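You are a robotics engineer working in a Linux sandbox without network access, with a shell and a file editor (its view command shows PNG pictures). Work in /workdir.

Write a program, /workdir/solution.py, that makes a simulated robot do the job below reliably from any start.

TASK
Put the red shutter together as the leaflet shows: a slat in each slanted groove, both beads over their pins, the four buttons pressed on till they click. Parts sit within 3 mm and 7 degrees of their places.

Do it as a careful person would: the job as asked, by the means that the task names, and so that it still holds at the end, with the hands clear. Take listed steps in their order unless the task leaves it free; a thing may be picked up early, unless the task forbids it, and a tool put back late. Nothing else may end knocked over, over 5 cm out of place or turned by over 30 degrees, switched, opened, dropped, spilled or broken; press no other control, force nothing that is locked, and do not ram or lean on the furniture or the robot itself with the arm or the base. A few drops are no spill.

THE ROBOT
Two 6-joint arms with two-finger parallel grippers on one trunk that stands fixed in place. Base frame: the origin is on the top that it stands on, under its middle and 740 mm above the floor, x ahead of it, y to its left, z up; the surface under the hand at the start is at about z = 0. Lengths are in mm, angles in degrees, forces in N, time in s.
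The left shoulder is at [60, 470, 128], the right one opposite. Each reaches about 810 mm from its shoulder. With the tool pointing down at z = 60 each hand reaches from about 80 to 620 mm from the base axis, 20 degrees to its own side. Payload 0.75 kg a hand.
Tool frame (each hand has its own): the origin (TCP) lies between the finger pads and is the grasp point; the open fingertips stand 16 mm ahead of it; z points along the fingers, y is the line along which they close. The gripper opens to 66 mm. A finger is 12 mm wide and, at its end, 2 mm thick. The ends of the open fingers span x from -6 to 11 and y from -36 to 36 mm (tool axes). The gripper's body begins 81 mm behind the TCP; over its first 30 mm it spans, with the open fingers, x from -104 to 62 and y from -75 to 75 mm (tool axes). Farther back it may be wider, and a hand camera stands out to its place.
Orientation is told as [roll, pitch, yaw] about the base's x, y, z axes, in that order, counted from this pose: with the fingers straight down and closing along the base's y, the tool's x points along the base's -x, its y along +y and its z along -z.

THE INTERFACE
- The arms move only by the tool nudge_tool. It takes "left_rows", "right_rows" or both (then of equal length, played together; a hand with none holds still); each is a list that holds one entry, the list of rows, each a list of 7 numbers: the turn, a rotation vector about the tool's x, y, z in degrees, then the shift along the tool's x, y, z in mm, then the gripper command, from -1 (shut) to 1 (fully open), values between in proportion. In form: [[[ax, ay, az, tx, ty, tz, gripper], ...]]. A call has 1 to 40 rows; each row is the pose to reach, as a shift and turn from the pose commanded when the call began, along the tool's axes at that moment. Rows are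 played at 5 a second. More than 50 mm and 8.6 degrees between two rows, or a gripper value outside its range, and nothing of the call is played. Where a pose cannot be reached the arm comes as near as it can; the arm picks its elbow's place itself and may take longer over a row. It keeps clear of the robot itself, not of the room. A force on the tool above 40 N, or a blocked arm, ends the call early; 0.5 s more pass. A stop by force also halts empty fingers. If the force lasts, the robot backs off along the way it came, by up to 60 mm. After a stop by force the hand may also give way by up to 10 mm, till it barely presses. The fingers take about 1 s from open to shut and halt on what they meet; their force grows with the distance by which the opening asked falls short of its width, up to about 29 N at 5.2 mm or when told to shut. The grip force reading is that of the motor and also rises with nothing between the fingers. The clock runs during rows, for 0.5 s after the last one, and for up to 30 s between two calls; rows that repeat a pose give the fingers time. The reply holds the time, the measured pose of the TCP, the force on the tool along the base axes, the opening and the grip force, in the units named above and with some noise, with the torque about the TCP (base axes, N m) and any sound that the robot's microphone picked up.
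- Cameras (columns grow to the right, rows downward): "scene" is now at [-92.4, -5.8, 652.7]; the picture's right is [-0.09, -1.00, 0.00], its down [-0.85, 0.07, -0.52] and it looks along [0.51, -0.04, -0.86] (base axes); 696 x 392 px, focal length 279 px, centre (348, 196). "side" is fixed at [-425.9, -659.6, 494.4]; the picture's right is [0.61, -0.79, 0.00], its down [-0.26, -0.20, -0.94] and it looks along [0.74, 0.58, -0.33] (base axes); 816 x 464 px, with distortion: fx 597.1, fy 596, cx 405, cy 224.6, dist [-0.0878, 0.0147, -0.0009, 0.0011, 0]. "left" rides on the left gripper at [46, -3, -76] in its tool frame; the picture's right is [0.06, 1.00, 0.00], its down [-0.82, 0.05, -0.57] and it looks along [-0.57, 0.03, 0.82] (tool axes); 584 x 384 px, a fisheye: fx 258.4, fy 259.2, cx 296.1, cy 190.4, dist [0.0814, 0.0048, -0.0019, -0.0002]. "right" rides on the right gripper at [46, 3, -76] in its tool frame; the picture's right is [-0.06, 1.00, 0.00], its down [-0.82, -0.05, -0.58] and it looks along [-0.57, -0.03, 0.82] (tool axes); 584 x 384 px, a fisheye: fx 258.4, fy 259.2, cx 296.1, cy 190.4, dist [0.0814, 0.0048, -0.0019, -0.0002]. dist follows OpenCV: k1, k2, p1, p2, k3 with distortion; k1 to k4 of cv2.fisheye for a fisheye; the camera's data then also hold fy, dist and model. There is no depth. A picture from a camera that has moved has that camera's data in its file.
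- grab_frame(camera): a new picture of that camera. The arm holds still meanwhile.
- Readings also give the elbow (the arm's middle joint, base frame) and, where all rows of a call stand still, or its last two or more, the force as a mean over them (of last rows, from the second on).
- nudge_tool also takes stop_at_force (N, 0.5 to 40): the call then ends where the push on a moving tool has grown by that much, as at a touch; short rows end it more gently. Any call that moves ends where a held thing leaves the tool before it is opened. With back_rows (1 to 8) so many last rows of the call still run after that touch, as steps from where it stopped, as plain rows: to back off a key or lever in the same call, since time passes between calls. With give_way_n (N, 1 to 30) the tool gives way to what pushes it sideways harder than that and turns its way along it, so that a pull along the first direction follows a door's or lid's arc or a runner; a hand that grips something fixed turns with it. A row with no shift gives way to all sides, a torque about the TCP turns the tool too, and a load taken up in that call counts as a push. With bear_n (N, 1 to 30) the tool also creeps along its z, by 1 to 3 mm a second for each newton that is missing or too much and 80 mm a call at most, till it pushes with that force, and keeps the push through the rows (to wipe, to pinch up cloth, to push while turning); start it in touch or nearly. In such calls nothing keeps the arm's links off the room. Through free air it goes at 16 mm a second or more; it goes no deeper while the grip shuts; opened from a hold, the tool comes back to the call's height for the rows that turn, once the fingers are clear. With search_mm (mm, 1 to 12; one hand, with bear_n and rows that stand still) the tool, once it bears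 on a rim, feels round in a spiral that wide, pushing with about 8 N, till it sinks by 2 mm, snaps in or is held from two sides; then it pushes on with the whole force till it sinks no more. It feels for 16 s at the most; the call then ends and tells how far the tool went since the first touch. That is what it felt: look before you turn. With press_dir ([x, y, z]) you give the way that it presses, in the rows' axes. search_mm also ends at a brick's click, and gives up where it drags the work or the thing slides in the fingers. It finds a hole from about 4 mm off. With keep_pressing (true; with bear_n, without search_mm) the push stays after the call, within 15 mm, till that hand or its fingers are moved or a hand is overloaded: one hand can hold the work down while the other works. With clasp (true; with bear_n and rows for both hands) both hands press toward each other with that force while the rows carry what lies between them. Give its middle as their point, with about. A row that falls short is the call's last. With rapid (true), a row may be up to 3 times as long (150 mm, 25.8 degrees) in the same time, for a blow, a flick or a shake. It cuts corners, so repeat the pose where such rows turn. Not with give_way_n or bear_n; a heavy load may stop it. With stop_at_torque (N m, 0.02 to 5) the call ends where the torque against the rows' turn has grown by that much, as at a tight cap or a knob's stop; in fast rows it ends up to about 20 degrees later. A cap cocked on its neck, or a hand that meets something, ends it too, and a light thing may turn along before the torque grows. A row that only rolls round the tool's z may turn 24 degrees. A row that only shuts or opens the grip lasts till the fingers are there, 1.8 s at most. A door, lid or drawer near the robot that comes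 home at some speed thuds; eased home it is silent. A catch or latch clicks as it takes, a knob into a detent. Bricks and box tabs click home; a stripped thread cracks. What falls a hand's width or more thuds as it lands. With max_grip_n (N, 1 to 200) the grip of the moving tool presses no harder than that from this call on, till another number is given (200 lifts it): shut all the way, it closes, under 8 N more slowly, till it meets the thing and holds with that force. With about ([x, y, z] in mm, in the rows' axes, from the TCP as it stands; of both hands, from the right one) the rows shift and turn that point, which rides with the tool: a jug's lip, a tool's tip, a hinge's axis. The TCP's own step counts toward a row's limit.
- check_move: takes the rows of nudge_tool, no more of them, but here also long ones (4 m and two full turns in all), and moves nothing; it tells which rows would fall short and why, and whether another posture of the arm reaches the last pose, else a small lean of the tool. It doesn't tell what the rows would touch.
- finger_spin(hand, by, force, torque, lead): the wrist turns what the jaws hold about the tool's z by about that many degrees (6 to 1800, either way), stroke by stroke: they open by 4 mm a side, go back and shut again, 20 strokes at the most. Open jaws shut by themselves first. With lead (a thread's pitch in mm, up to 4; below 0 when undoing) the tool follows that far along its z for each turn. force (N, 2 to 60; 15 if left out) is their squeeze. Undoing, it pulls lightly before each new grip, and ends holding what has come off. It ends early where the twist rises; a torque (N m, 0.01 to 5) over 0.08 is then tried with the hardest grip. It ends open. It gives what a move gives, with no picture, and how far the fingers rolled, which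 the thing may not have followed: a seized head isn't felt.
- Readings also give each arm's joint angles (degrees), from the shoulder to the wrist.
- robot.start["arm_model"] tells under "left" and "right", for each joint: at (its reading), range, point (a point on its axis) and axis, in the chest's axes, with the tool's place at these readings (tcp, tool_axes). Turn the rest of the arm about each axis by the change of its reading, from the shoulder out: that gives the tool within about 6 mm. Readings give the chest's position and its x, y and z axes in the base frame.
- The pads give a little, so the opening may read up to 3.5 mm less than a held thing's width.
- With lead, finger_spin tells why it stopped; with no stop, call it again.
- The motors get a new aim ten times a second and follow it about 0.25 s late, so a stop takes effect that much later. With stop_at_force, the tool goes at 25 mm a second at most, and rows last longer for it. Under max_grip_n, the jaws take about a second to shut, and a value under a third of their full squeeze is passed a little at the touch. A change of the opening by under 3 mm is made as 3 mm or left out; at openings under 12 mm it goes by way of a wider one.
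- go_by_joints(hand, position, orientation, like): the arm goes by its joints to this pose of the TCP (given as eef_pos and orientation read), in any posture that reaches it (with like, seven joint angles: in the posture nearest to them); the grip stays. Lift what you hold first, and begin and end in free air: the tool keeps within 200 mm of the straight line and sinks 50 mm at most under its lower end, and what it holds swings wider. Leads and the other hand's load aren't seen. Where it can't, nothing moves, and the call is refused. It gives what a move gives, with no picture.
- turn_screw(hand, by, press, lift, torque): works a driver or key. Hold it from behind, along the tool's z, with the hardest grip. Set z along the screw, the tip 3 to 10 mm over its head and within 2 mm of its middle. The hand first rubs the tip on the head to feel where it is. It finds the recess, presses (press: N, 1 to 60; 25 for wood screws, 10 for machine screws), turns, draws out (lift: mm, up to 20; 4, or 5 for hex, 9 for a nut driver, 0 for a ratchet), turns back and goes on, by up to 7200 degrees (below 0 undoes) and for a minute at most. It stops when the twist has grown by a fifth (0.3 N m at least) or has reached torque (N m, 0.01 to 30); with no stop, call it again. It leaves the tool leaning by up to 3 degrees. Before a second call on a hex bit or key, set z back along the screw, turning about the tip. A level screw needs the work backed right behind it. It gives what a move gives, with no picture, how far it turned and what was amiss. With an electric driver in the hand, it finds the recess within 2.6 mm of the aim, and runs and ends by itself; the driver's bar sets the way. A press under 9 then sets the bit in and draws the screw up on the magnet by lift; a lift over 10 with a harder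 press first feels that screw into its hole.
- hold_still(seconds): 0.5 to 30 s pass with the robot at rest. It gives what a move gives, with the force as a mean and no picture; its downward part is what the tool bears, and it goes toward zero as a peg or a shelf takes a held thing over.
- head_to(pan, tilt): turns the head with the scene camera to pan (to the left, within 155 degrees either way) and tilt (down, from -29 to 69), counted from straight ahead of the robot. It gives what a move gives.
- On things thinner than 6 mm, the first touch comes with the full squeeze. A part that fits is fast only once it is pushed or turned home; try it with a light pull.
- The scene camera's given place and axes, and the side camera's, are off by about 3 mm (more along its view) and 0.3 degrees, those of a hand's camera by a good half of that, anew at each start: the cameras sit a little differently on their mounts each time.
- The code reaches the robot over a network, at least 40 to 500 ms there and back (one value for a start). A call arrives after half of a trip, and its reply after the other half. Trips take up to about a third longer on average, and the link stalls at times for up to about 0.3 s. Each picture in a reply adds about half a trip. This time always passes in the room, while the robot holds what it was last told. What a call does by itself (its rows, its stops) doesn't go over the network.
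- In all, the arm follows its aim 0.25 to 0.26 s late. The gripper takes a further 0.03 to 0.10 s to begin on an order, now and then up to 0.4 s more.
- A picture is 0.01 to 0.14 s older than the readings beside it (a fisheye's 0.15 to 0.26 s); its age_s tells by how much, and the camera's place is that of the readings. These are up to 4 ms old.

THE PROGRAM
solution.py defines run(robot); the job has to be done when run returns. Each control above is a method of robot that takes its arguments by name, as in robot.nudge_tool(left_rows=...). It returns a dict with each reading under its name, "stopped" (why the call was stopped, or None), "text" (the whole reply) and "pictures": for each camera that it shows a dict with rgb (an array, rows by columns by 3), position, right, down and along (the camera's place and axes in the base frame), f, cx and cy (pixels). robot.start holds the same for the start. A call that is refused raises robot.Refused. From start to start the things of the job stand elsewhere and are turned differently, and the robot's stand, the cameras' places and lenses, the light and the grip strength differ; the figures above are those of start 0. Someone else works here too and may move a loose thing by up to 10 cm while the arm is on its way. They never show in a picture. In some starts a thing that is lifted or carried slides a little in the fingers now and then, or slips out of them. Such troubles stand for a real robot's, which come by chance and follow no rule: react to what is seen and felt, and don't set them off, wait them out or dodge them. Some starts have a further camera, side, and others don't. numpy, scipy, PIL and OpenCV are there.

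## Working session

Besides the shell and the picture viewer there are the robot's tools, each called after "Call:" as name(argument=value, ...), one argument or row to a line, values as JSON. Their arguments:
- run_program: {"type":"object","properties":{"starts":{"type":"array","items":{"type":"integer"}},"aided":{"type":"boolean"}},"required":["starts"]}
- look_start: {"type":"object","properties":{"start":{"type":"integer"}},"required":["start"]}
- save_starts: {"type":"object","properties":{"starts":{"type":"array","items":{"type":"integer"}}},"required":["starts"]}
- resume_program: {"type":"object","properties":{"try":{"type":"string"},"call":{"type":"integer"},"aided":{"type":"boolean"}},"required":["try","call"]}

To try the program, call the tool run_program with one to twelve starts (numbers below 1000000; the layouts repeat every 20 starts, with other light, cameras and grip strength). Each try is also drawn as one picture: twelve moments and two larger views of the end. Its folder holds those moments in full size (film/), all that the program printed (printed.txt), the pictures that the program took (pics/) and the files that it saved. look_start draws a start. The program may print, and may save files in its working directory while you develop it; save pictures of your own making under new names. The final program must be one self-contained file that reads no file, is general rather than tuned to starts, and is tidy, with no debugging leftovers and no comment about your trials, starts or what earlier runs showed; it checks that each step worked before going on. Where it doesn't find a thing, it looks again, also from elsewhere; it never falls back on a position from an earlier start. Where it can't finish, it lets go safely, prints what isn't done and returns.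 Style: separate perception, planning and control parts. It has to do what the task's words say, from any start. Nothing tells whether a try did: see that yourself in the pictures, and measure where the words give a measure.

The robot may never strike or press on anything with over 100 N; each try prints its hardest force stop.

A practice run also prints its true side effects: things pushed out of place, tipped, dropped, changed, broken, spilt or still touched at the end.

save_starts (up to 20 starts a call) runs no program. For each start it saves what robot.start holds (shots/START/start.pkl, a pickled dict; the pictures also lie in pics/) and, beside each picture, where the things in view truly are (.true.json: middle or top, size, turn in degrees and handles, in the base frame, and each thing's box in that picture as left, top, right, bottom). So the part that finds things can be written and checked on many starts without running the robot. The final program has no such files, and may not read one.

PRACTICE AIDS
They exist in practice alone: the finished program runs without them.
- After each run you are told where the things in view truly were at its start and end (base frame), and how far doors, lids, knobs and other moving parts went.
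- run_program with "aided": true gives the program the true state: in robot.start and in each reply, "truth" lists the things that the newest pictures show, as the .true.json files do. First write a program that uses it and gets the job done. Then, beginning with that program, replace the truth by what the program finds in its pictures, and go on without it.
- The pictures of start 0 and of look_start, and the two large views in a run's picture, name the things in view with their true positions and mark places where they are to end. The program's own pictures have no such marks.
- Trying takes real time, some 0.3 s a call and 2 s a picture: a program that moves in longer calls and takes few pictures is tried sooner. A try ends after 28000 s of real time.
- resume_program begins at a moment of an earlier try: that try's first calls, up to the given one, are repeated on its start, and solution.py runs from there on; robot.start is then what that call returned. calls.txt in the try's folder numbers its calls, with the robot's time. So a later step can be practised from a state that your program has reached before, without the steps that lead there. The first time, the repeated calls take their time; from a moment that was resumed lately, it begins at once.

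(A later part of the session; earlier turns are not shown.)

```bash
cd /workdir; cat src/00_head.py src/a_geometry.py src/b_parts.py src/c_vision.py
```

```text
"""Puts the red shutter together: nine slats in their grooves, two beads over their pins, four buttons clicked on.

perception  fits the outlines of the frame and the parts to the pictures, and keeps track of what lies where (Bench)
planning    chooses arms, grips and clear paths, on a model of the arms that the pictures correct (Planner)
control     moves the soft arms (Arm) and goes through the steps, checking each and making up for mishaps (Job)

Lengths are in mm, angles in degrees, forces in N. A pose is a 4 x 4 matrix, in the base frame unless told otherwise.
"""

import copy
import functools
import itertools

import cv2
import numpy as np
from scipy.spatial.transform import Rotation
from scipy.stats import qmc


# ============================== geometry ==============================

X, Y, Z = np.eye(3)
DOWN = np.diag([-1.0, 1.0, -1.0])       # tool axes with the fingers straight down


def pose(position=(0, 0, 0), turn=(0, 0, 0)):
    """4 x 4 transform from a shift and a rotation vector in degrees."""
    out = np.eye(4)
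    out[:3, :3] = cv2.Rodrigues(np.radians(np.asarray(turn, float)))[0]
    out[:3, 3] = position
    return out


def turned(vector):
    return pose(turn=vector)


def from_axes(rotation, position):
    out = np.eye(4)
    u, _, v = np.linalg.svd(np.asarray(rotation, float))
    out[:3, :3], out[:3, 3] = u @ v, position
    return out


def tool_pose(position, angles=(0, 0, 0)):
    """Tool pose from a position and [roll, pitch, yaw] as the robot tells them."""
    return from_axes(Rotation.from_euler("xyz", angles, degrees=True).as_matrix() @ DOWN, position)


def inv(t):
    out = np.eye(4)
    out[:3, :3] = t[:3, :3].T
    out[:3, 3] = -t[:3, :3].T @ t[:3, 3]
    return out


def apply(t, points):
    return np.asarray(points, float) @ t[:3, :3].T + t[:3, 3]


def turn_of(t):
    return Rotation.from_matrix(t[:3, :3]).as_rotvec(degrees=True)


def gap(a, b):
    """Shift and turn that lead from pose a to pose b, along the axes that both are given in."""
    return np.r_[b[:3, 3] - a[:3, 3], turn_of(b @ inv(a))]


def nudged(t, step):
    """Pose t after the shift and turn that gap() tells."""
    out = turned(step[3:]) @ t
    out[:3, 3] = t[:3, 3] + step[:3]
    return out


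def steps_between(a, b, most_shift, most_turn):
    """Evenly spaced poses that lead from a to b, the last of them b."""
    way = gap(a, b)
    count = int(np.ceil(max(norm(way[:3]) / most_shift, norm(way[3:]) / most_turn, 1e-6)))
    return [nudged(a, way * i / count) for i in range(1, count + 1)]


def shifted(t, shift):
    return pose(shift) @ t


def lifted(place, by):
    return place @ pose((0, 0, by))


def unit(v):
    v = np.asarray(v, float)
    return v / np.maximum(np.linalg.norm(v, axis=-1, keepdims=True), 1e-9)


def norm(v):
    return float(np.linalg.norm(v))


def heading(t):
    return float(np.degrees(np.arctan2(t[1, 0], t[0, 0])))


def box_distance(local, half):
    over = np.abs(local) - half
    return np.linalg.norm(np.maximum(over, 0), axis=-1) + np.minimum(over.max(-1), 0)


class Box:
    """A block: the pose of its middle and its size."""

    def __init__(self, place, size):
        self.place, self.half = place, np.asarray(size, float) / 2

    @staticmethod
    def between(low, high):
        low, high = np.minimum(low, high), np.maximum(low, high)
        return Box(pose((low + high) / 2), high - low)

    def moved(self, t):
        return Box(t @ self.place, 2 * self.half)

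    def grown(self, by):
        return Box(self.place, 2 * (self.half + by))

    def distance(self, points):
        return box_distance(apply(inv(self.place), points), self.half)

    def surface(self, spacing):
        steps = [np.linspace(-1, 1, 1 + int(np.ceil(2 * h / spacing))) for h in self.half]
        grid = np.stack(np.meshgrid(*steps), -1).reshape(-1, 3)
        return apply(self.place, grid[np.abs(grid).max(1) == 1] * self.half)

    def hides(self, points, eye):
        """Whether the block lies between each point and the eye."""
        back = inv(self.place)
        start = apply(back, points)
        way = apply(back, eye) - start
        way = np.where(np.abs(way) < 1e-9, 1e-9, way)
        a, b = (-self.half - start) / way, (self.half - start) / way
        enter, leave = np.minimum(a, b).max(-1), np.maximum(a, b).min(-1)
        return (enter < leave) & (leave > 0) & (enter < 1)


# ============================== the kit ==============================
# Frame axes: origin on the table under its middle, y along it and away from the heart, z up.
# A part's axes: origin in its middle, x along it, z up as it is to be taken.

FRAME_TOP, FRAME_FOOT = 51.0, 9.0
SLANT = 30.0
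MOUTHS = -119.4 + 33.0 * np.arange(9)
SLAT = np.array([158.0, 7.0, 36.0])
BEAD = np.array([350.0, 27.0, 9.0])
BUTTON = np.array([18.0, 18.0, 16.0])
STILE, PIN_SPAN, PIN_TOP = 86.0, 130.0, 70.0
COMB_FLOOR, REST_TOP = 6.0, 12.0
GROOVE_DEPTH = 21.8                     # down the slant, from a groove's mouth to the middle of its slat

SIZES = {"slat": SLAT, "flat slat": SLAT[[0, 2, 1]], "bead": BEAD, "button": BUTTON}
FORMS = {"slat": ("slat", "flat slat"), "bead": ("bead",), "button": ("button",)}       # how a kind of part may lie
COUNTS = {"slat": 9, "bead": 2, "button": 4}

GROOVES = [pose((0, y, FRAME_TOP), (SLANT, 0, 0)) @ pose((0, 0, -GROOVE_DEPTH)) for y in MOUTHS]
BEAD_SEATS = [pose((s * STILE, 0, FRAME_TOP + BEAD[2] / 2), (0, 0, 90)) for s in (1, -1)]
BUTTON_SEATS = [pose((s * STILE, t * PIN_SPAN, FRAME_TOP + BEAD[2] + BUTTON[2] / 2)) for s in (1, -1) for t in (-1, 1)]

SEATS = {"slat": GROOVES, "bead": BEAD_SEATS, "button": BUTTON_SEATS}

FRAME_BLOCKS = [Box.between((70 * s, -200, FRAME_FOOT), (100 * s, 200, FRAME_TOP)) for s in (1, -1)] + [
    Box.between((-70, -200, FRAME_FOOT), (70, -135.5, FRAME_TOP)),
    Box.between((-70, 180.4, FRAME_FOOT), (70, 200, FRAME_TOP))]
FRAME_AREA = Box.between((-104, -204, 0), (104, 204, PIN_TOP))
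PINS = [Box(pose((*seat[:2, 3], (FRAME_TOP + PIN_TOP) / 2)), (6, 6, PIN_TOP - FRAME_TOP)) for seat in BUTTON_SEATS]
JIG = [block for s in (1, -1) for block in (Box.between((-113, 166 * s, 0), (113, 200 * s, 27)),
                                            Box.between((-32, 200 * s, 0), (32, 213 * s, 27)))]
STANDS = {"slat": [Box.between((-60, -22, -24), (60, 22, -18))]     # what a part waits on, in its own axes
          + [Box.between((43 * s, -22, -24), (60 * s, 22, -5)) for s in (1, -1)],
          "bead": [Box.between((-94, -28, -16.5), (94, 28, -4.5))]}
LEAFLET = Box(pose((193, 0, 135), (0, 29, 0)), (6, 414, 310))       # it stands somewhere along y


def kind_of(form):
    return form.split()[-1]


# ============================== perception ==============================

GAMMA = 1.5
BLOOM = 0.4                 # by about so many pixels blur makes a thing look larger or smaller all round
VITAL = 0.55                # so much of a vital edge has to show
BRIGHTNESS = 150            # a darker picture is brightened to this


class View:
    """A picture with its camera's lens and the place that the robot gives for it."""

    def __init__(self, picture):
        self.rgb = cv2.GaussianBlur(np.asarray(picture["rgb"], np.float32) ** GAMMA, (0, 0), 0.6) ** (1 / GAMMA)
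        self.size = np.array(self.rgb.shape[1::-1])
        self.rgb *= np.clip(BRIGHTNESS / (np.percentile(self.rgb.max(-1), 80) + 1), 1, 2.5)
        self.focal = np.array([picture["f"], picture.get("fy", picture["f"])], float)
        self.centre = np.array([picture["cx"], picture["cy"]], float) - 0.5
        self.fisheye = picture.get("model") == "fisheye"
        self.k = np.r_[picture.get("dist", []), np.zeros(4)][:4]
        axes = np.array([picture["right"], picture["down"], picture["along"]], float).T
        self.place = from_axes(axes, picture["position"])
        self.finger_line = 0.3 * self.size[1] * self.fisheye        # below this row, what is black is a finger

    def bend(self, t):
        t2, k = t * t, self.k
        return 1 + t2 * (k[0] + t2 * (k[1] + t2 * (k[2] + t2 * k[3])))

    def pixels(self, points):
        """Where points, given in the camera's axes, show."""
        if self.fisheye:
            off = np.hypot(points[..., 0], points[..., 1]) + 1e-9
            angle = np.minimum(np.arctan2(off, points[..., 2]), 1.6)
            scale = angle * self.bend(angle) / off
        else:
            scale = 1 / np.maximum(points[..., 2], 1e-3)
        return points[..., :2] * scale[..., None] * self.focal + self.centre

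    def shows(self, pixels, margin=4):
        inside = ((pixels > margin) & (pixels < self.size - 1 - margin)).all(-1)
        if self.fisheye:
            inside &= np.linalg.norm(pixels - self.centre, axis=-1) < 0.5 * self.size[0] - margin
        return inside

    def colours(self, pixels):
        flat = pixels.reshape(-1, pixels.shape[-2], 2).astype(np.float32)
        out = cv2.remap(self.rgb, flat, None, cv2.INTER_LINEAR, borderMode=cv2.BORDER_REPLICATE)
        return out.reshape(pixels.shape[:-1] + (3,))


def ramp(value, low, high):
    return np.clip((value - low) / (high - low), 0, 1)


def red(c):
    return ramp((c[..., 0] - 2 * c[..., 1] + c[..., 2]) / (c[..., 0] + 40), 0.08, 0.2) * ramp(c[..., 0], 35, 55) \
        * ramp(c[..., 0] - c[..., 2], 15, 35)


def green(c):
    return ramp((2 * c[..., 1] - c[..., 0] - c[..., 2]) / (c[..., 1] + 30), 0.07, 0.14) \
        * ramp(c[..., 1] - c[..., 0], 0, 8)


def pale(c):
    top = c.max(-1)
    return (1 - ramp((top - c.min(-1)) / (top + 10), 0.3, 0.42)) * ramp(top, 70, 100) * (1 - green(c))


def black(c):
    tint = np.maximum(1.6 * (c[..., 0] - c[..., 1]), 4 * (c[..., 1] - np.maximum(c[..., 0], c[..., 2])))
    return 1 - ramp(np.maximum(c.max(-1), tint + 15), 55, 75)


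def edge(a, b, first, second, smooth=False, least=4):
    """Sample points along a straight edge, each with its direction and the normals of its two faces."""
    a, b = np.asarray(a, float), np.asarray(b, float)
    trim = min(1.5 / norm(b - a), 0.3)
    return [(a + t * (b - a), unit(b - a), unit(first), unit(second), np.full(3, smooth))
            for t in np.linspace(trim, 1 - trim, max(least, int(norm(b - a) / 4)))]


def rim(middle, radius, count, first, second, smooth=False):
    """Sample points round a level circle between two faces, whose normals rise by these angles from outward."""
    outs = [np.array([np.cos(a), np.sin(a), 0]) for a in np.arange(count) * 2 * np.pi / count]
    normal = lambda out, rise: out * np.cos(np.radians(rise)) + Z * np.sin(np.radians(rise))
    return [(middle + radius * out, np.cross(Z, out), normal(out, first), normal(out, second), np.full(3, smooth))
            for out in outs]


class Shape:
    """A solid's edges, its paint, and the blocks of it that may hide an edge.

    vital: groups of edges; if one of each group shows, the others may fade into a background of the same paint."""

    def __init__(self, edges, paint, solids=(), vital=()):
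        self.points, self.along, self.first, self.second, smooth = np.concatenate(edges).transpose(1, 0, 2)
        self.edge = np.repeat(np.arange(len(edges)), [len(samples) for samples in edges])
        self.smooth, self.paint, self.solids, self.vital = smooth[:, 0] > 0, paint, list(solids), vital

    def visible(self, view, seen, blockers):
        """Edge points in view, for the pose `seen` in the camera's axes: index, pixel, outward normal, crease."""
        eye = inv(seen)[:3, 3]
        sight = unit(eye - self.points)
        one, two = (sight * self.first).sum(1), (sight * self.second).sum(1)
        pixels = view.pixels(apply(seen, self.points))
        keep = np.where(self.smooth, one * two < 0, np.maximum(one, two) > 0.1) & view.shows(pixels)
        lifted = self.points + 0.3 * (self.first + self.second)
        for box in self.solids + [b.moved(inv(seen)) for b in blockers]:
            keep[keep] = ~box.hides(lifted[keep], eye)
        index = np.flatnonzero(keep)
        own = np.where(((one > 0.1) | (one > two))[index, None], self.first[index], self.second[index])
        other = self.first[index] + self.second[index] - own
        inward = own * (own * other).sum(1, keepdims=True) - other
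        tangent = unit(view.pixels(apply(seen, self.points[index] + 0.2 * self.along[index])) - pixels[index])
        normal = tangent[:, ::-1] * [1, -1]
        side = view.pixels(apply(seen, self.points[index] + 0.2 * inward)) - pixels[index]
        normal *= -np.sign((side * normal).sum(1, keepdims=True))
        return index, pixels[index], normal, np.minimum(one, two)[index] > 0


def find_edges(view, pixels, normals, crease, paint, reach):
    """Searches along each normal for a sharp edge of the paint. Gives its offset in pixels and whether it was found;
    and for the point itself: whether a finger hides it, the paint goes on beyond it, or the paint ends there."""
    steps = np.arange(-reach - 2.5, reach + 2.6, 0.5)
    strip = view.colours(pixels[:, None] + normals[:, None] * steps[:, None])
    inner = (strip[:, 0:-10] + strip[:, 1:-9] + strip[:, 2:-8]) / 3
    outer = (strip[:, 8:-2] + strip[:, 9:-1] + strip[:, 10:]) / 3
    change = inner - outer
    light = strip ** GAMMA
    slope = ((light[:, 4:-6] - light[:, 6:-4]) * unit(change)).sum(-1)
    offsets, by_fingers = steps[5:-5], pixels[:, 1] > view.finger_line
    score = np.minimum(np.linalg.norm(change, axis=-1), 90) * paint(inner) * (1 - black(outer) * by_fingers[:, None])
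    score *= np.where(crease[:, None], change.sum(-1) > 0, 1)
    if reach > 6:
        score *= np.where(crease[:, None], 1, 1 - 0.6 * paint(outer))
    score *= 1 - 0.5 * (offsets / reach) ** 2
    peak = (slope[:, 1:-1] >= slope[:, :-2]) & (slope[:, 1:-1] > slope[:, 2:])
    best = (score[:, 1:-1] * peak).argmax(1) + 1
    row = np.arange(len(best))
    before, at, after = slope[row, best - 1], slope[row, best], slope[row, best + 1]
    fine = 0.25 * (before - after) / np.minimum(before - 2 * at + after, -1e-6)
    found = (score[row, best] > 16) & peak[row, best - 1]
    middle = len(offsets) // 2
    hidden = np.maximum(black(inner[:, middle]), black(outer[:, middle])) * by_fingers > 0.5
    within, beyond = paint(inner[:, middle]), paint(outer[:, middle])
    return offsets[best] + np.clip(fine, -0.3, 0.3), found, hidden, within * beyond > 0.5, within - beyond > 0.7


class Fit:
    """A pose in the camera's axes, with how well the picture bears it out.

    count: the edge points that match; votes: the same with long edges held to a few; share: the votes' share of
    what might match; fair: their share of what has not faded into the same paint."""

    def __init__(self, seen, covariance, count=0, votes=0.0, share=0.0, fair=0.0):
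        self.seen, self.covariance = seen, covariance
        self.count, self.votes, self.share, self.fair = count, votes, share, fair


def borne_out(shape, matched, tested):
    """The share of the tested points that match on each edge, the votes that this makes, and their share."""
    hits, tests = (np.bincount(shape.edge[points], minlength=shape.edge[-1] + 1) for points in (matched, tested))
    shares, votes = hits / np.maximum(tests, 1), np.minimum(tests, 6)
    return shares, votes @ shares, votes @ shares / max(votes.sum(), 1)


def fit_shape(view, shape, seen, spread, reaches=(8, 5, 3, 2), pivot=None, blockers=()):
    """Moves the shape from the pose `seen` till its edges lie on the picture's.

    spread holds the uncertainty of that pose: three shifts and three turns in the axes `pivot`."""
    pivot = np.eye(4) if pivot is None else pivot
    local, state, weight = inv(pivot) @ seen, np.zeros(7), 1 / np.r_[spread, BLOOM] ** 2
    placed = lambda s: pivot @ pose(s[:3], s[3:6]) @ local
    for reach in reaches:
        index, pixels, normals, crease = shape.visible(view, placed(state), blockers)
        if len(index) < 6:
            return Fit(seen, np.diag(spread) ** 2)
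        offsets, found, hidden, faded, ending = find_edges(view, pixels, normals, crease, shape.paint, reach)
        points, normals = shape.points[index[found]], normals[found]
        marks = pixels[found] + normals * offsets[found, None]
        misfit = lambda s: ((view.pixels(apply(placed(s), points)) - marks) * normals).sum(1) + s[6]
        for scale in (reach / 2, reach / 4, reach / 5):
            errors = misfit(state)
            slopes = np.stack([(misfit(state + 0.01 * d) - errors) / 0.01 for d in np.eye(7)], 1)
            trust = 1 / (1 + (errors / scale) ** 2) ** 2 / (0.5 * reach) ** 2
            information = slopes.T @ (slopes * trust[:, None]) + np.diag(weight)
            state = state - np.linalg.solve(information, slopes.T @ (errors * trust) + weight * state)
    matched, tested = index[found][np.abs(misfit(state)) < 0.8], found | ~hidden
    _, votes, share = borne_out(shape, matched, index[tested])
    fair = borne_out(shape, matched, index[found | tested & ~faded])[2] if shape.vital else share
    showing = borne_out(shape, np.union1d(matched, index[ending & tested & ~found]), index[tested])[0]
    fair *= all(showing[group].max() > VITAL for group in shape.vital)
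    return Fit(placed(state), np.linalg.inv(information)[:6, :6], len(matched), votes, share, fair)
```

```bash
cd /workdir; cat src/d_shapes.py src/d_x_search.py src/d_y_bench.py
```

```text
def frame_shape():
    top, foot, edges = FRAME_TOP, FRAME_FOOT, []
    outer, inner, deep, first, last = 99.65, 70.27, 80.18, -135.5, 180.4
    for s in (1, -1):
        edges += [((outer * s, -200, top), (outer * s, 200, top), Z, s * X),
                  ((outer * s, -165, foot), (outer * s, 165, foot), -Z, s * X),
                  ((-outer, 199.7 * s, top), (outer, 199.7 * s, top), Z, s * Y),
                  ((inner * s, first, foot), (inner * s, 160, foot), -Z, -s * X)]
        corners = np.r_[first, np.c_[MOUTHS - 6.5, MOUTHS + 6.5].ravel(), last]
        edges += [((inner * s, a, top), (inner * s, b, top), Z, -s * X) for a, b in corners.reshape(-1, 2)]
        for y in MOUTHS:
            edges += [((inner * s, y - 6.5, top), (deep * s, y - 6.5, top), Z, Y + Z),
                      ((inner * s, y + 6.5, top), (deep * s, y + 6.5, top), Z, -Y),
                      ((deep * s, y - 6.5, top), (deep * s, y + 6.5, top), Z, -s * X)]
    edges += [((-inner, first, top), (inner, first, top), Z, Y), ((-inner, last, top), (inner, last, top), Z, -Y),
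              ((-inner, first, foot), (inner, first, foot), -Z, Y)]
    return Shape([edge(*e) for e in edges], red, FRAME_BLOCKS)


def top_edges(size):
    half = np.asarray(size) / 2
    return [edge((Z + out - along) * half, (Z + out + along) * half, Z, out)
            for out, along in ((X, Y), (-X, Y), (Y, X), (-Y, X))]


def end_edges(size):
    """The upper and lower edge of each end, of which those count that bound it in a picture."""
    half = np.asarray(size) / 2
    return [edge((end + face - Y) * half, (end + face + Y) * half, face, end, True, 12)
            for end in (X, -X) for face in (Z, -Z)]


def foot_edges(size):
    """The middle part of each lower long edge, of which those count that bound a side in a picture."""
    half = np.asarray(size) * [0.22, 0.5, 0.5]
    return [edge((side - Z - X) * half, (side - Z + X) * half, side, -Z, True) for side in (Y, -Y)]


FRAME_SHAPE = frame_shape()
SLAT_SHAPE = Shape(top_edges(SLAT) + foot_edges(SLAT), pale, vital=([0, 1], [2, 4], [3, 5]))
SEATED_SLAT_SHAPE = Shape(top_edges(SLAT), pale, vital=([0], [1], [2, 3]))
FLAT_SHAPE = Shape(top_edges(SIZES["flat slat"]), pale, vital=([0], [1], [2], [3]))
HELD_SLAT_SHAPE = Shape(top_edges(SLAT)[2:] + end_edges(SLAT), pale, vital=([0], [1], [4, 5]))
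BEAD_EDGES = top_edges(BEAD - [0.5, 0.5, 0]) + [rim(X * s * PIN_SPAN + Z * 4.5, 3.6, 32, 90, 180) for s in (1, -1)]
BEAD_SHAPE = Shape(BEAD_EDGES, red)
SEATED_BEAD_SHAPE = Shape(BEAD_EDGES, red, [pin.moved(inv(BEAD_SEATS[0])) for pin in PINS[:2]])
CAP_SHAPE = Shape([rim(Z * 6.3, 8.0, 36, 80, 9)], pale)
BUTTON_SHAPE = Shape([rim(Z * 6.3, 8.0, 48, 80, 12, True) + rim(Z * 2.5, 8.8, 48, 12, 0, True),
                      rim(-Z * 8, 8.5, 48, 0, -90, True)], pale)
SHAPES = {"slat": [SLAT_SHAPE], "flat slat": [FLAT_SHAPE], "bead": [BEAD_SHAPE], "button": [BUTTON_SHAPE, CAP_SHAPE]}
SEATED_SHAPES = {"slat": [SEATED_SLAT_SHAPE], "bead": [SEATED_BEAD_SHAPE], "button": SHAPES["button"]}
HELD_SHAPES = {"slat": HELD_SLAT_SHAPE, "bead": BEAD_SHAPE, "button": BUTTON_SHAPE}


class Plan:
    """A picture redrawn as seen from straight above, for one height: a square of the table."""

    def __init__(self, view, middle, side, height, step, ignored=()):
        self.middle, self.step, self.height = np.asarray(middle, float)[:2], step, height
        self.count = int(side / step) // 2 * 2 + 1
        spread = (np.arange(self.count) - self.count // 2) * step
        x, y = np.meshgrid(self.middle[0] + spread, self.middle[1] + spread)
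        self.points = np.stack([x, y, np.full_like(x, height)], -1)
        local = apply(inv(view.place), self.points)
        pixels = view.pixels(local)
        self.rgb = view.colours(pixels)
        self.known = (view.shows(pixels, 1) & (local[..., 2] > 0)) * (1 - black(self.rgb))
        floor = view.place[:3, 3] + (self.points - view.place[:3, 3]) * view.place[2, 3] / (view.place[2, 3] - height)
        for block in ignored:
            self.known[block.hides(floor, view.place[:3, 3])] = 0

    def turned(self, image, yaw):
        turn = cv2.getRotationMatrix2D((self.count // 2,) * 2, float(yaw), 1)
        return cv2.warpAffine(np.float32(image), turn, (self.count, self.count))

    def place(self, row, column, yaw):
        offset = (np.array([column, row]) - self.count // 2) * self.step
        return pose((*self.middle, self.height), (0, 0, yaw)) @ pose((*offset, 0))

    def mean(self, image, length, width, ahead=0.0, aside=0.0):
        """At each place, the mean over a strip that lies ahead of it and aside."""
        size = tuple(int(max(1, round(s / self.step)) // 2 * 2 + 1) for s in (length, width))
        shift = (-int(round(aside / self.step)), -int(round(ahead / self.step)))
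        return np.roll(cv2.blur(image, size, borderType=cv2.BORDER_CONSTANT), shift, (0, 1))

    def bars(self, value, length, width, margin, least, yaws=range(-90, 90, 3)):
        """Bars of this size within which the value is higher than all round: their poses, best first."""
        found = []
        for yaw in yaws:
            known, image = self.turned(self.known, yaw), self.turned(value * self.known, yaw)
            strip = lambda *s: (self.mean(image, *s) + 1e-4) / (self.mean(known, *s) + 1e-2)
            thirds = [strip(length / 3, 0.6 * width, a * length / 3) for a in (-1, 0, 1)]
            inside = (np.minimum.reduce(thirds) + sum(thirds) / 3) / 2
            sides = np.maximum(*[strip(length, 4, 0, s * (width / 2 + margin)) for s in (1, -1)])
            ends = sum(strip(12, 0.6 * width, s * (length / 2 + 8)) for s in (1, -1)) / 2
            score = inside - 0.75 * sides - 0.25 * ends
            peaks = (score > least) & (score >= cv2.dilate(score, np.ones((7, 15))))
            found += [(score[r, c], self.place(r, c, yaw)) for r, c in np.argwhere(peaks)]
        kept = []
        for score, place in sorted(found, key=lambda item: -item[0]):
            apart = [np.abs(apply(inv(other), place[:3, 3])) for _, other in kept]
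            if all(a[0] > 0.8 * length or a[1] > width / 2 + 12 for a in apart):
                kept.append((score, place))
        return kept

    def dots(self, value, least):
        """Round spots of a button's size within which the value is higher than all round, best first."""
        reach = int(22 / self.step)
        radius = np.hypot(*np.mgrid[-reach:reach + 1, -reach:reach + 1]) * self.step
        over = lambda image, mask: cv2.filter2D(np.float32(image), -1, np.float32(mask / mask.sum()))
        ring = (radius > 16) & (radius < 21)
        score = over(value * self.known, radius < 9) - over(value * self.known, ring) / (over(self.known, ring) + 1e-3)
        ground = np.maximum(green(self.rgb), red(self.rgb)) * self.known
        plain = over(ground, ring) > 0.55 * over(self.known, ring) + 0.1
        peaks = (score > least) & (score >= cv2.dilate(score, np.uint8(radius < 15))) & plain
        return sorted(((score[r, c], self.place(r, c, 0)) for r, c in np.argwhere(peaks)), key=lambda item: -item[0])


def whiteness(rgb):
    return np.log(np.clip(rgb.min(-1), 60, None) / 60) * (1 - red(rgb))


def spot_frame(view):
    """The frame's rough pose: the best place for a red ring with a broad end."""
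    plan, best = Plan(view, (330, 0), 1000, FRAME_TOP, 4), (0, None)
    for yaw in range(-21, 22, 3):
        paint = plan.turned(red(plan.rgb), yaw)
        ring = [plan.mean(paint, 24, 390, s * 85, 0) for s in (1, -1)]
        ring += [plan.mean(paint, 140, 56, 0, -168), plan.mean(paint, 140, 14, 0, 190)]
        around = [plan.mean(paint, 12, 390, 110, 0), plan.mean(paint, 70, 280, -30, 22)]
        around += [plan.mean(paint, 190, 16, 0, s * 212) for s in (1, -1)]
        score = (sum(ring) - sum(around)) / 4
        row, column = np.unravel_index(score.argmax(), score.shape)
        if score[row, column] > best[0]:
            best = (score[row, column], shifted(plan.place(row, column, yaw), -Z * FRAME_TOP))
    return best


def spot_leaflet(view, frame):
    """The leaflet, which stands behind the frame: a block round the best place for a pale sheet."""
    shifts, half = np.arange(-500, 501, 5.0), int(LEAFLET.half[1] / 5)
    y, z = np.meshgrid(shifts, np.linspace(-70, 145, 30))
    pixels = view.pixels(apply(inv(view.place) @ frame @ LEAFLET.place, np.stack([0 * y, y, z], -1)))
    shown = view.shows(pixels)
    profile = (pale(view.colours(pixels)) * shown).sum(0) / (shown.sum(0) + 1)
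    window = np.r_[-np.ones(8), np.ones(8), np.full(2 * half - 15, 0.3), np.ones(8), -np.ones(8)]
    shift = shifts[np.convolve(profile, window, "same").argmax()]
    return Box(frame @ shifted(LEAFLET.place, Y * shift), 2 * LEAFLET.half + Y * 20)


CONVINCING, LIKELY = 0.8, 0.7           # shares of a shape's edges that a picture bears out

# How far a part may be from a guess, in shifts and turns; the likeliest case comes first.
LYING = {"slat": ([12, 5, 0.4, 0.5, 0.2, 2], [8, 5, 4, 6, 3, 2]),
         "flat slat": ([8, 6, 0.3, 0.3, 0.2, 3], [8, 8, 8, 12, 6, 3]),
         "bead": ([5, 5, 0.4, 0.5, 0.2, 2], [6, 6, 5, 8, 2, 2]),
         "button": ([6, 6, 0.1, 0.1, 0.1, 0.1],)}
CARRIED = ([3, 1.5, 3, 0.2, 0.5, 0.5], [4, 1.5, 5, 0.2, 4, 0.5])
HELD = {"slat": ([2.5, 1.5, 0.3, 0.2, 0.5, 0.5], [2.5, 1.5, 0.5, 0.2, 2.5, 0.5], CARRIED[1]),
        "bead": ([3, 1.5, 3, 0.2, 2.5, 0.5],),
        "button": ([2, 1, 0.2, 0.1, 0.5, 0.1],)}
OFFERED = ([2, 2, 2, 0.5, 0.5, 0.5], [4, 4, 4, 1, 3, 3], [10, 3, 8, 1, 5, 2])
SEATED, STUCK = ([1, 1, 4, 1, 1, 0.3],), ([1.5, 1, 6, 2, 3, 0.3],)

# Other guesses: how far a slat may have swung in the fingers, and how a part may have lodged over its seat.
SWINGS = (15, -15, 30, -30, 45, -45, 60, -60)
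LODGED = {"slat": [pose((0, 0, 12))] + [pose((6 * end, 0, 15), (0, -10.5 * end, 0)) for end in (1, -1)],
          "bead": [pose((0, 0, 18))], "button": []}

TOPS = {"slat": [COMB_FLOOR + SLAT[2]], "flat slat": [7, 28, 50], "bead": [REST_TOP + BEAD[2]], "button": [BUTTON[2]]}


def is_likely(fit):
    return fit.fair > LIKELY and fit.count >= 15


def fit_in(view, shape, place, spread, reaches, blockers=(), pivot=None, tries=0):
    """Fits a shape from a guess in the base frame, and from other starts round it till one is convincing.

    The spread counts along the axes of the pivot, or else of the guess."""
    back = inv(view.place)
    pivot, blockers = back @ (place if pivot is None else pivot), [block.moved(back) for block in blockers]
    best = fit_shape(view, shape, back @ place, spread, reaches, pivot, blockers)
    along = np.outer([1, -1, 2, -2, 3, -3, 4, -4], np.eye(6)[0])
    around = (2 * qmc.Halton(6, scramble=False).random(tries + 1)[1:] - 1) * np.linspace(1.5, 4, tries)[:, None]
    for step in np.vstack([along, around]) * spread if tries else []:
        if is_likely(best) and best.share >= CONVINCING:
            break
        start = pivot @ pose(step[:3], step[3:]) @ inv(pivot) @ back @ place
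        fit = fit_shape(view, shape, start, spread, reaches, pivot, blockers)
        best = max(best, fit, key=lambda fit: (is_likely(fit), fit.share * min(fit.count, 30)))
    best.place = view.place @ best.seen
    return best


def best_along(view, shape, fit, step, spread, blockers=(), pivot=None):
    """For a shape that looks much the same a step or two along: the fit that matches most."""
    fits = [fit_in(view, shape, fit.place @ pose(step * count), spread, (6, 4, 3, 2), blockers, pivot)
            for count in (0, -1, 1, -2, 2)]
    return max(fits, key=lambda fit: fit.count)


def fit_part(view, shapes, guesses, spreads, blockers=(), pivot=None):
    """The best likely fit of one of a part's shapes, or None.

    A later guess or spread has to do clearly better, and not just by turning an edge out of sight."""
    best = None
    for spread, place in itertools.product(spreads, guesses):
        share, votes = (best.share + 0.1, best.votes + 2) if best else (0, 0)
        fits = [fit_in(view, shape, place, spread, (14, 10, 7, 5, 3, 2), blockers, pivot, 24)
                for shape in shapes if share < 1]
        better = [fit for fit in fits if is_likely(fit) and fit.share > share and fit.votes > votes]
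        best = max(better, key=lambda fit: fit.share, default=best)
    return best


class Part:
    """A part: its form, where it was last seen, the seat that it is meant for, and whether it is in."""

    def __init__(self, form, place):
        self.form, self.kind, self.place, self.seat, self.seated = form, kind_of(form), place, None, False

    def block(self):
        return Box(self.place, SIZES[self.form])


class Bench:
    """What is known of the things on the table, and how pictures keep that up to date."""

    def __init__(self, view, arms):
        self.arms, self.parts, self.stands = arms, [], []
        self.feet, self.post = robot_feet([arm.chain for arm in arms]), rod(Z * 90, view.place[:3, 3], 74)
        self.frame = self.leaflet = self.calibration = None

    def find_frame(self, view):
        score, rough = spot_frame(view)
        if score < 0.5:
            return False
        fit = fit_in(view, FRAME_SHAPE, rough, [6, 6, 3, 0.4, 0.4, 2], (5, 3, 2))
        if fit.share < 0.5:
            return False
        self.frame = pose((*fit.place[:2, 3], 0), (0, 0, heading(fit.place)))
        self.leaflet = spot_leaflet(view, self.frame)
        self.calibration = Calibration(self.arms, self.frame)
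        return True

    def resting(self, without=()):
        return [p for p in self.parts if p not in without and all(p is not arm.part for arm in self.arms)]

    def loose(self, kind):
        return [p for p in self.resting() if p.kind == kind and not p.seated]

    def free_seats(self, kind):
        return [seat for seat in SEATS[kind] if not any(p.seated and p.seat is seat for p in self.parts)]

    def forget(self, part, near):
        """Gives up what is known of a part, and of loose ones like it that may have been moved with it."""
        close = [p for p in self.loose(part.kind) if norm(p.place[:2, 3] - near[:2]) < 150]
        self.parts = [p for p in self.parts if p is not part and p not in close]

    def lacking(self, kind):
        return COUNTS[kind] - sum(part.kind == kind for part in self.parts)

    def frame_blocks(self, grown=0.0):
        return [block.moved(self.frame).grown(grown) for block in FRAME_BLOCKS]

    def obstacles(self, without=()):
        fixed = self.feet + [self.post, self.leaflet] + [block.moved(self.frame) for block in PINS + JIG + FRAME_BLOCKS]
        return fixed + self.stands + [p.block() for p in self.resting(without)]

    def blockers(self, arm, view, without=None):
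        """What may hide an edge from this hand's camera."""
        out = [p.block().grown(0.8) for p in self.resting([without])]
        if arm.part and arm.part is not without:
            out.append(Box(view.tool @ arm.held, SIZES[arm.part.form]).grown(2))
        return out

    def see_frame(self, arm, view):
        """The frame's pose as this picture has it, or else as it is known; the calibration learns from it."""
        if not self.free_seats("bead"):
            return self.frame
        blockers = self.blockers(arm, view)
        if self.calibration.count(arm) < 4:
            wide = [5, 5, 5, 3, 3, 3]
            fit = fit_in(view, FRAME_SHAPE, self.frame, wide, (30, 22, 15, 10, 6, 4, 3, 2), blockers, view.place, 20)
            fit = best_along(view, FRAME_SHAPE, fit, Y * (MOUTHS[1] - MOUTHS[0]), wide, blockers, view.place)
        else:
            narrow = [1.5, 1.5, 1.5, 0.4, 0.4, 0.4]
            fit = fit_in(view, FRAME_SHAPE, self.frame, narrow, (8, 5, 3, 2), blockers, view.place, 12)
        if fit.share < LIKELY or fit.count < 60:
            return self.frame
        self.calibration.learn_frame(arm, view.joints, fit)
        arm.locate(view)
        self.frame = self.calibration.frame()
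        return view.place @ fit.seen

    def see_loose(self, arm, view, part):
        """Finds a part near where it was last seen: lying as such parts mostly do, or else as it seemed to lie."""
        half = SIZES[part.form][2] / 2
        usual = pose((*apply(part.place, Z * half)[:2], TOPS[part.form][0] - half), (0, 0, heading(part.place)))
        guesses = [usual, part.place] if norm(gap(usual, part.place)) > 1 else [part.place]
        blockers = self.blockers(arm, view, part) + self.frame_blocks()
        fit = fit_part(view, SHAPES[part.form], guesses, LYING[part.form], blockers)
        if fit:
            part.place = fit.place
        return bool(fit)

    def see_held(self, arm, view, spreads=None):
        """Finds how the part sits in the fingers."""
        kind = arm.part.kind
        fit = fit_part(view, [HELD_SHAPES[kind]], [view.tool @ arm.held], spreads or HELD[kind], pivot=view.tool)
        if fit:
            if kind == "bead":
                fit = best_along(view, BEAD_SHAPE, fit, X * 3, HELD[kind][0], pivot=view.tool)
            if kind == "slat":
                self.calibration.learn_grip(arm, fit.seen)
            arm.held = arm.chain.mount @ fit.seen
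        return bool(fit)

    @staticmethod
    def see_offered(view, place, giver):
        """The pose of a slat that the other hand holds out at about this place, or None."""
        view.finger_line, shapes, pads = np.inf, [HELD_SLAT_SHAPE], lifted(giver.place(), 7)
        swung = [pads @ turned(Y * angle) @ inv(pads) @ place for angle in SWINGS]
        fit = fit_part(view, shapes, [place], OFFERED) or fit_part(view, shapes, swung, OFFERED[1:2])
        return fit and fit.place

    def see_seated(self, arm, view, part):
        """The part's pose in the axes of the seat that it should be in, or None."""
        target, shapes = self.see_frame(arm, view) @ part.seat, SEATED_SHAPES[part.kind]
        blockers = self.blockers(arm, view, part) + self.frame_blocks(-1)[2:]
        fit = fit_part(view, shapes, [target], SEATED, blockers) \
            or fit_part(view, shapes, [target @ off for off in LODGED[part.kind]], STUCK, blockers)
        return fit and inv(target) @ fit.place

    def spot(self, view, form, middle, side, step):
        """Rough poses, best first, of what looks like a loose part of this form in a square of the table."""
        (length, width, height), ignored, found = SIZES[form], [self.leaflet] + self.feet, []
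        if form == "flat slat":
            ignored += [p.block().grown(2) for p in self.resting()]
        else:
            ignored.append(FRAME_AREA.moved(self.frame))
        for top in TOPS[form]:
            if form == "button":
                slats = [p.block().grown(5) for p in self.loose("slat")]
                plan = Plan(view, middle, side, top - 6, step, ignored + slats)
                found += [(score, lifted(place, 6)) for score, place in plan.dots(whiteness(plan.rgb), 0.15)]
            else:
                plan = Plan(view, middle, side, top, step, ignored)
                found += plan.bars(red(plan.rgb), length, width, 11, 0.6) if form == "bead" else \
                    plan.bars(whiteness(plan.rgb), length, width, 5, 0.22)
        return [Part(form, lifted(place, -height / 2)) for _, place in sorted(found, key=lambda item: -item[0])]

    def is_new(self, part):
        middle = part.place[:3, 3]
        return self.leaflet.distance(middle) > 30 and all(
            p.block().distance(middle) > (8 if p.form == part.form else 1) for p in self.resting())

    def hints(self, view, form):
        """What the scene camera takes for loose parts of this form."""
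        fit = fit_in(view, FRAME_SHAPE, self.frame, [4, 4, 4, 0.4, 0.4, 0.4], (5, 3, 2),
                     [p.block() for p in self.resting() if p.seated], view.place)
        if fit.share > 0.5:
            view.place = self.frame @ inv(fit.seen)
        found = self.spot(view, form, (250, 0), 1200, 3 if form == "bead" else 2)
        return [part for part in found if -150 < part.place[0, 3] < 700 and abs(part.place[1, 3]) < 590]

    def find(self, arm, view, form, near):
        """Adds the parts of this form that a hand's picture shows near a place, with what they stand on."""
        for part in self.spot(view, form, near, 640 if form == "bead" else 460, 1.5)[:10]:
            if self.lacking(part.kind) and self.is_new(part) and self.see_loose(arm, view, part) and self.is_new(part):
                self.parts.append(part)
                if form in STANDS and abs(part.place[2, 3] + SIZES[form][2] / 2 - TOPS[form][0]) < 3:
                    self.stands += [block.moved(part.place) for block in STANDS[form]]
```

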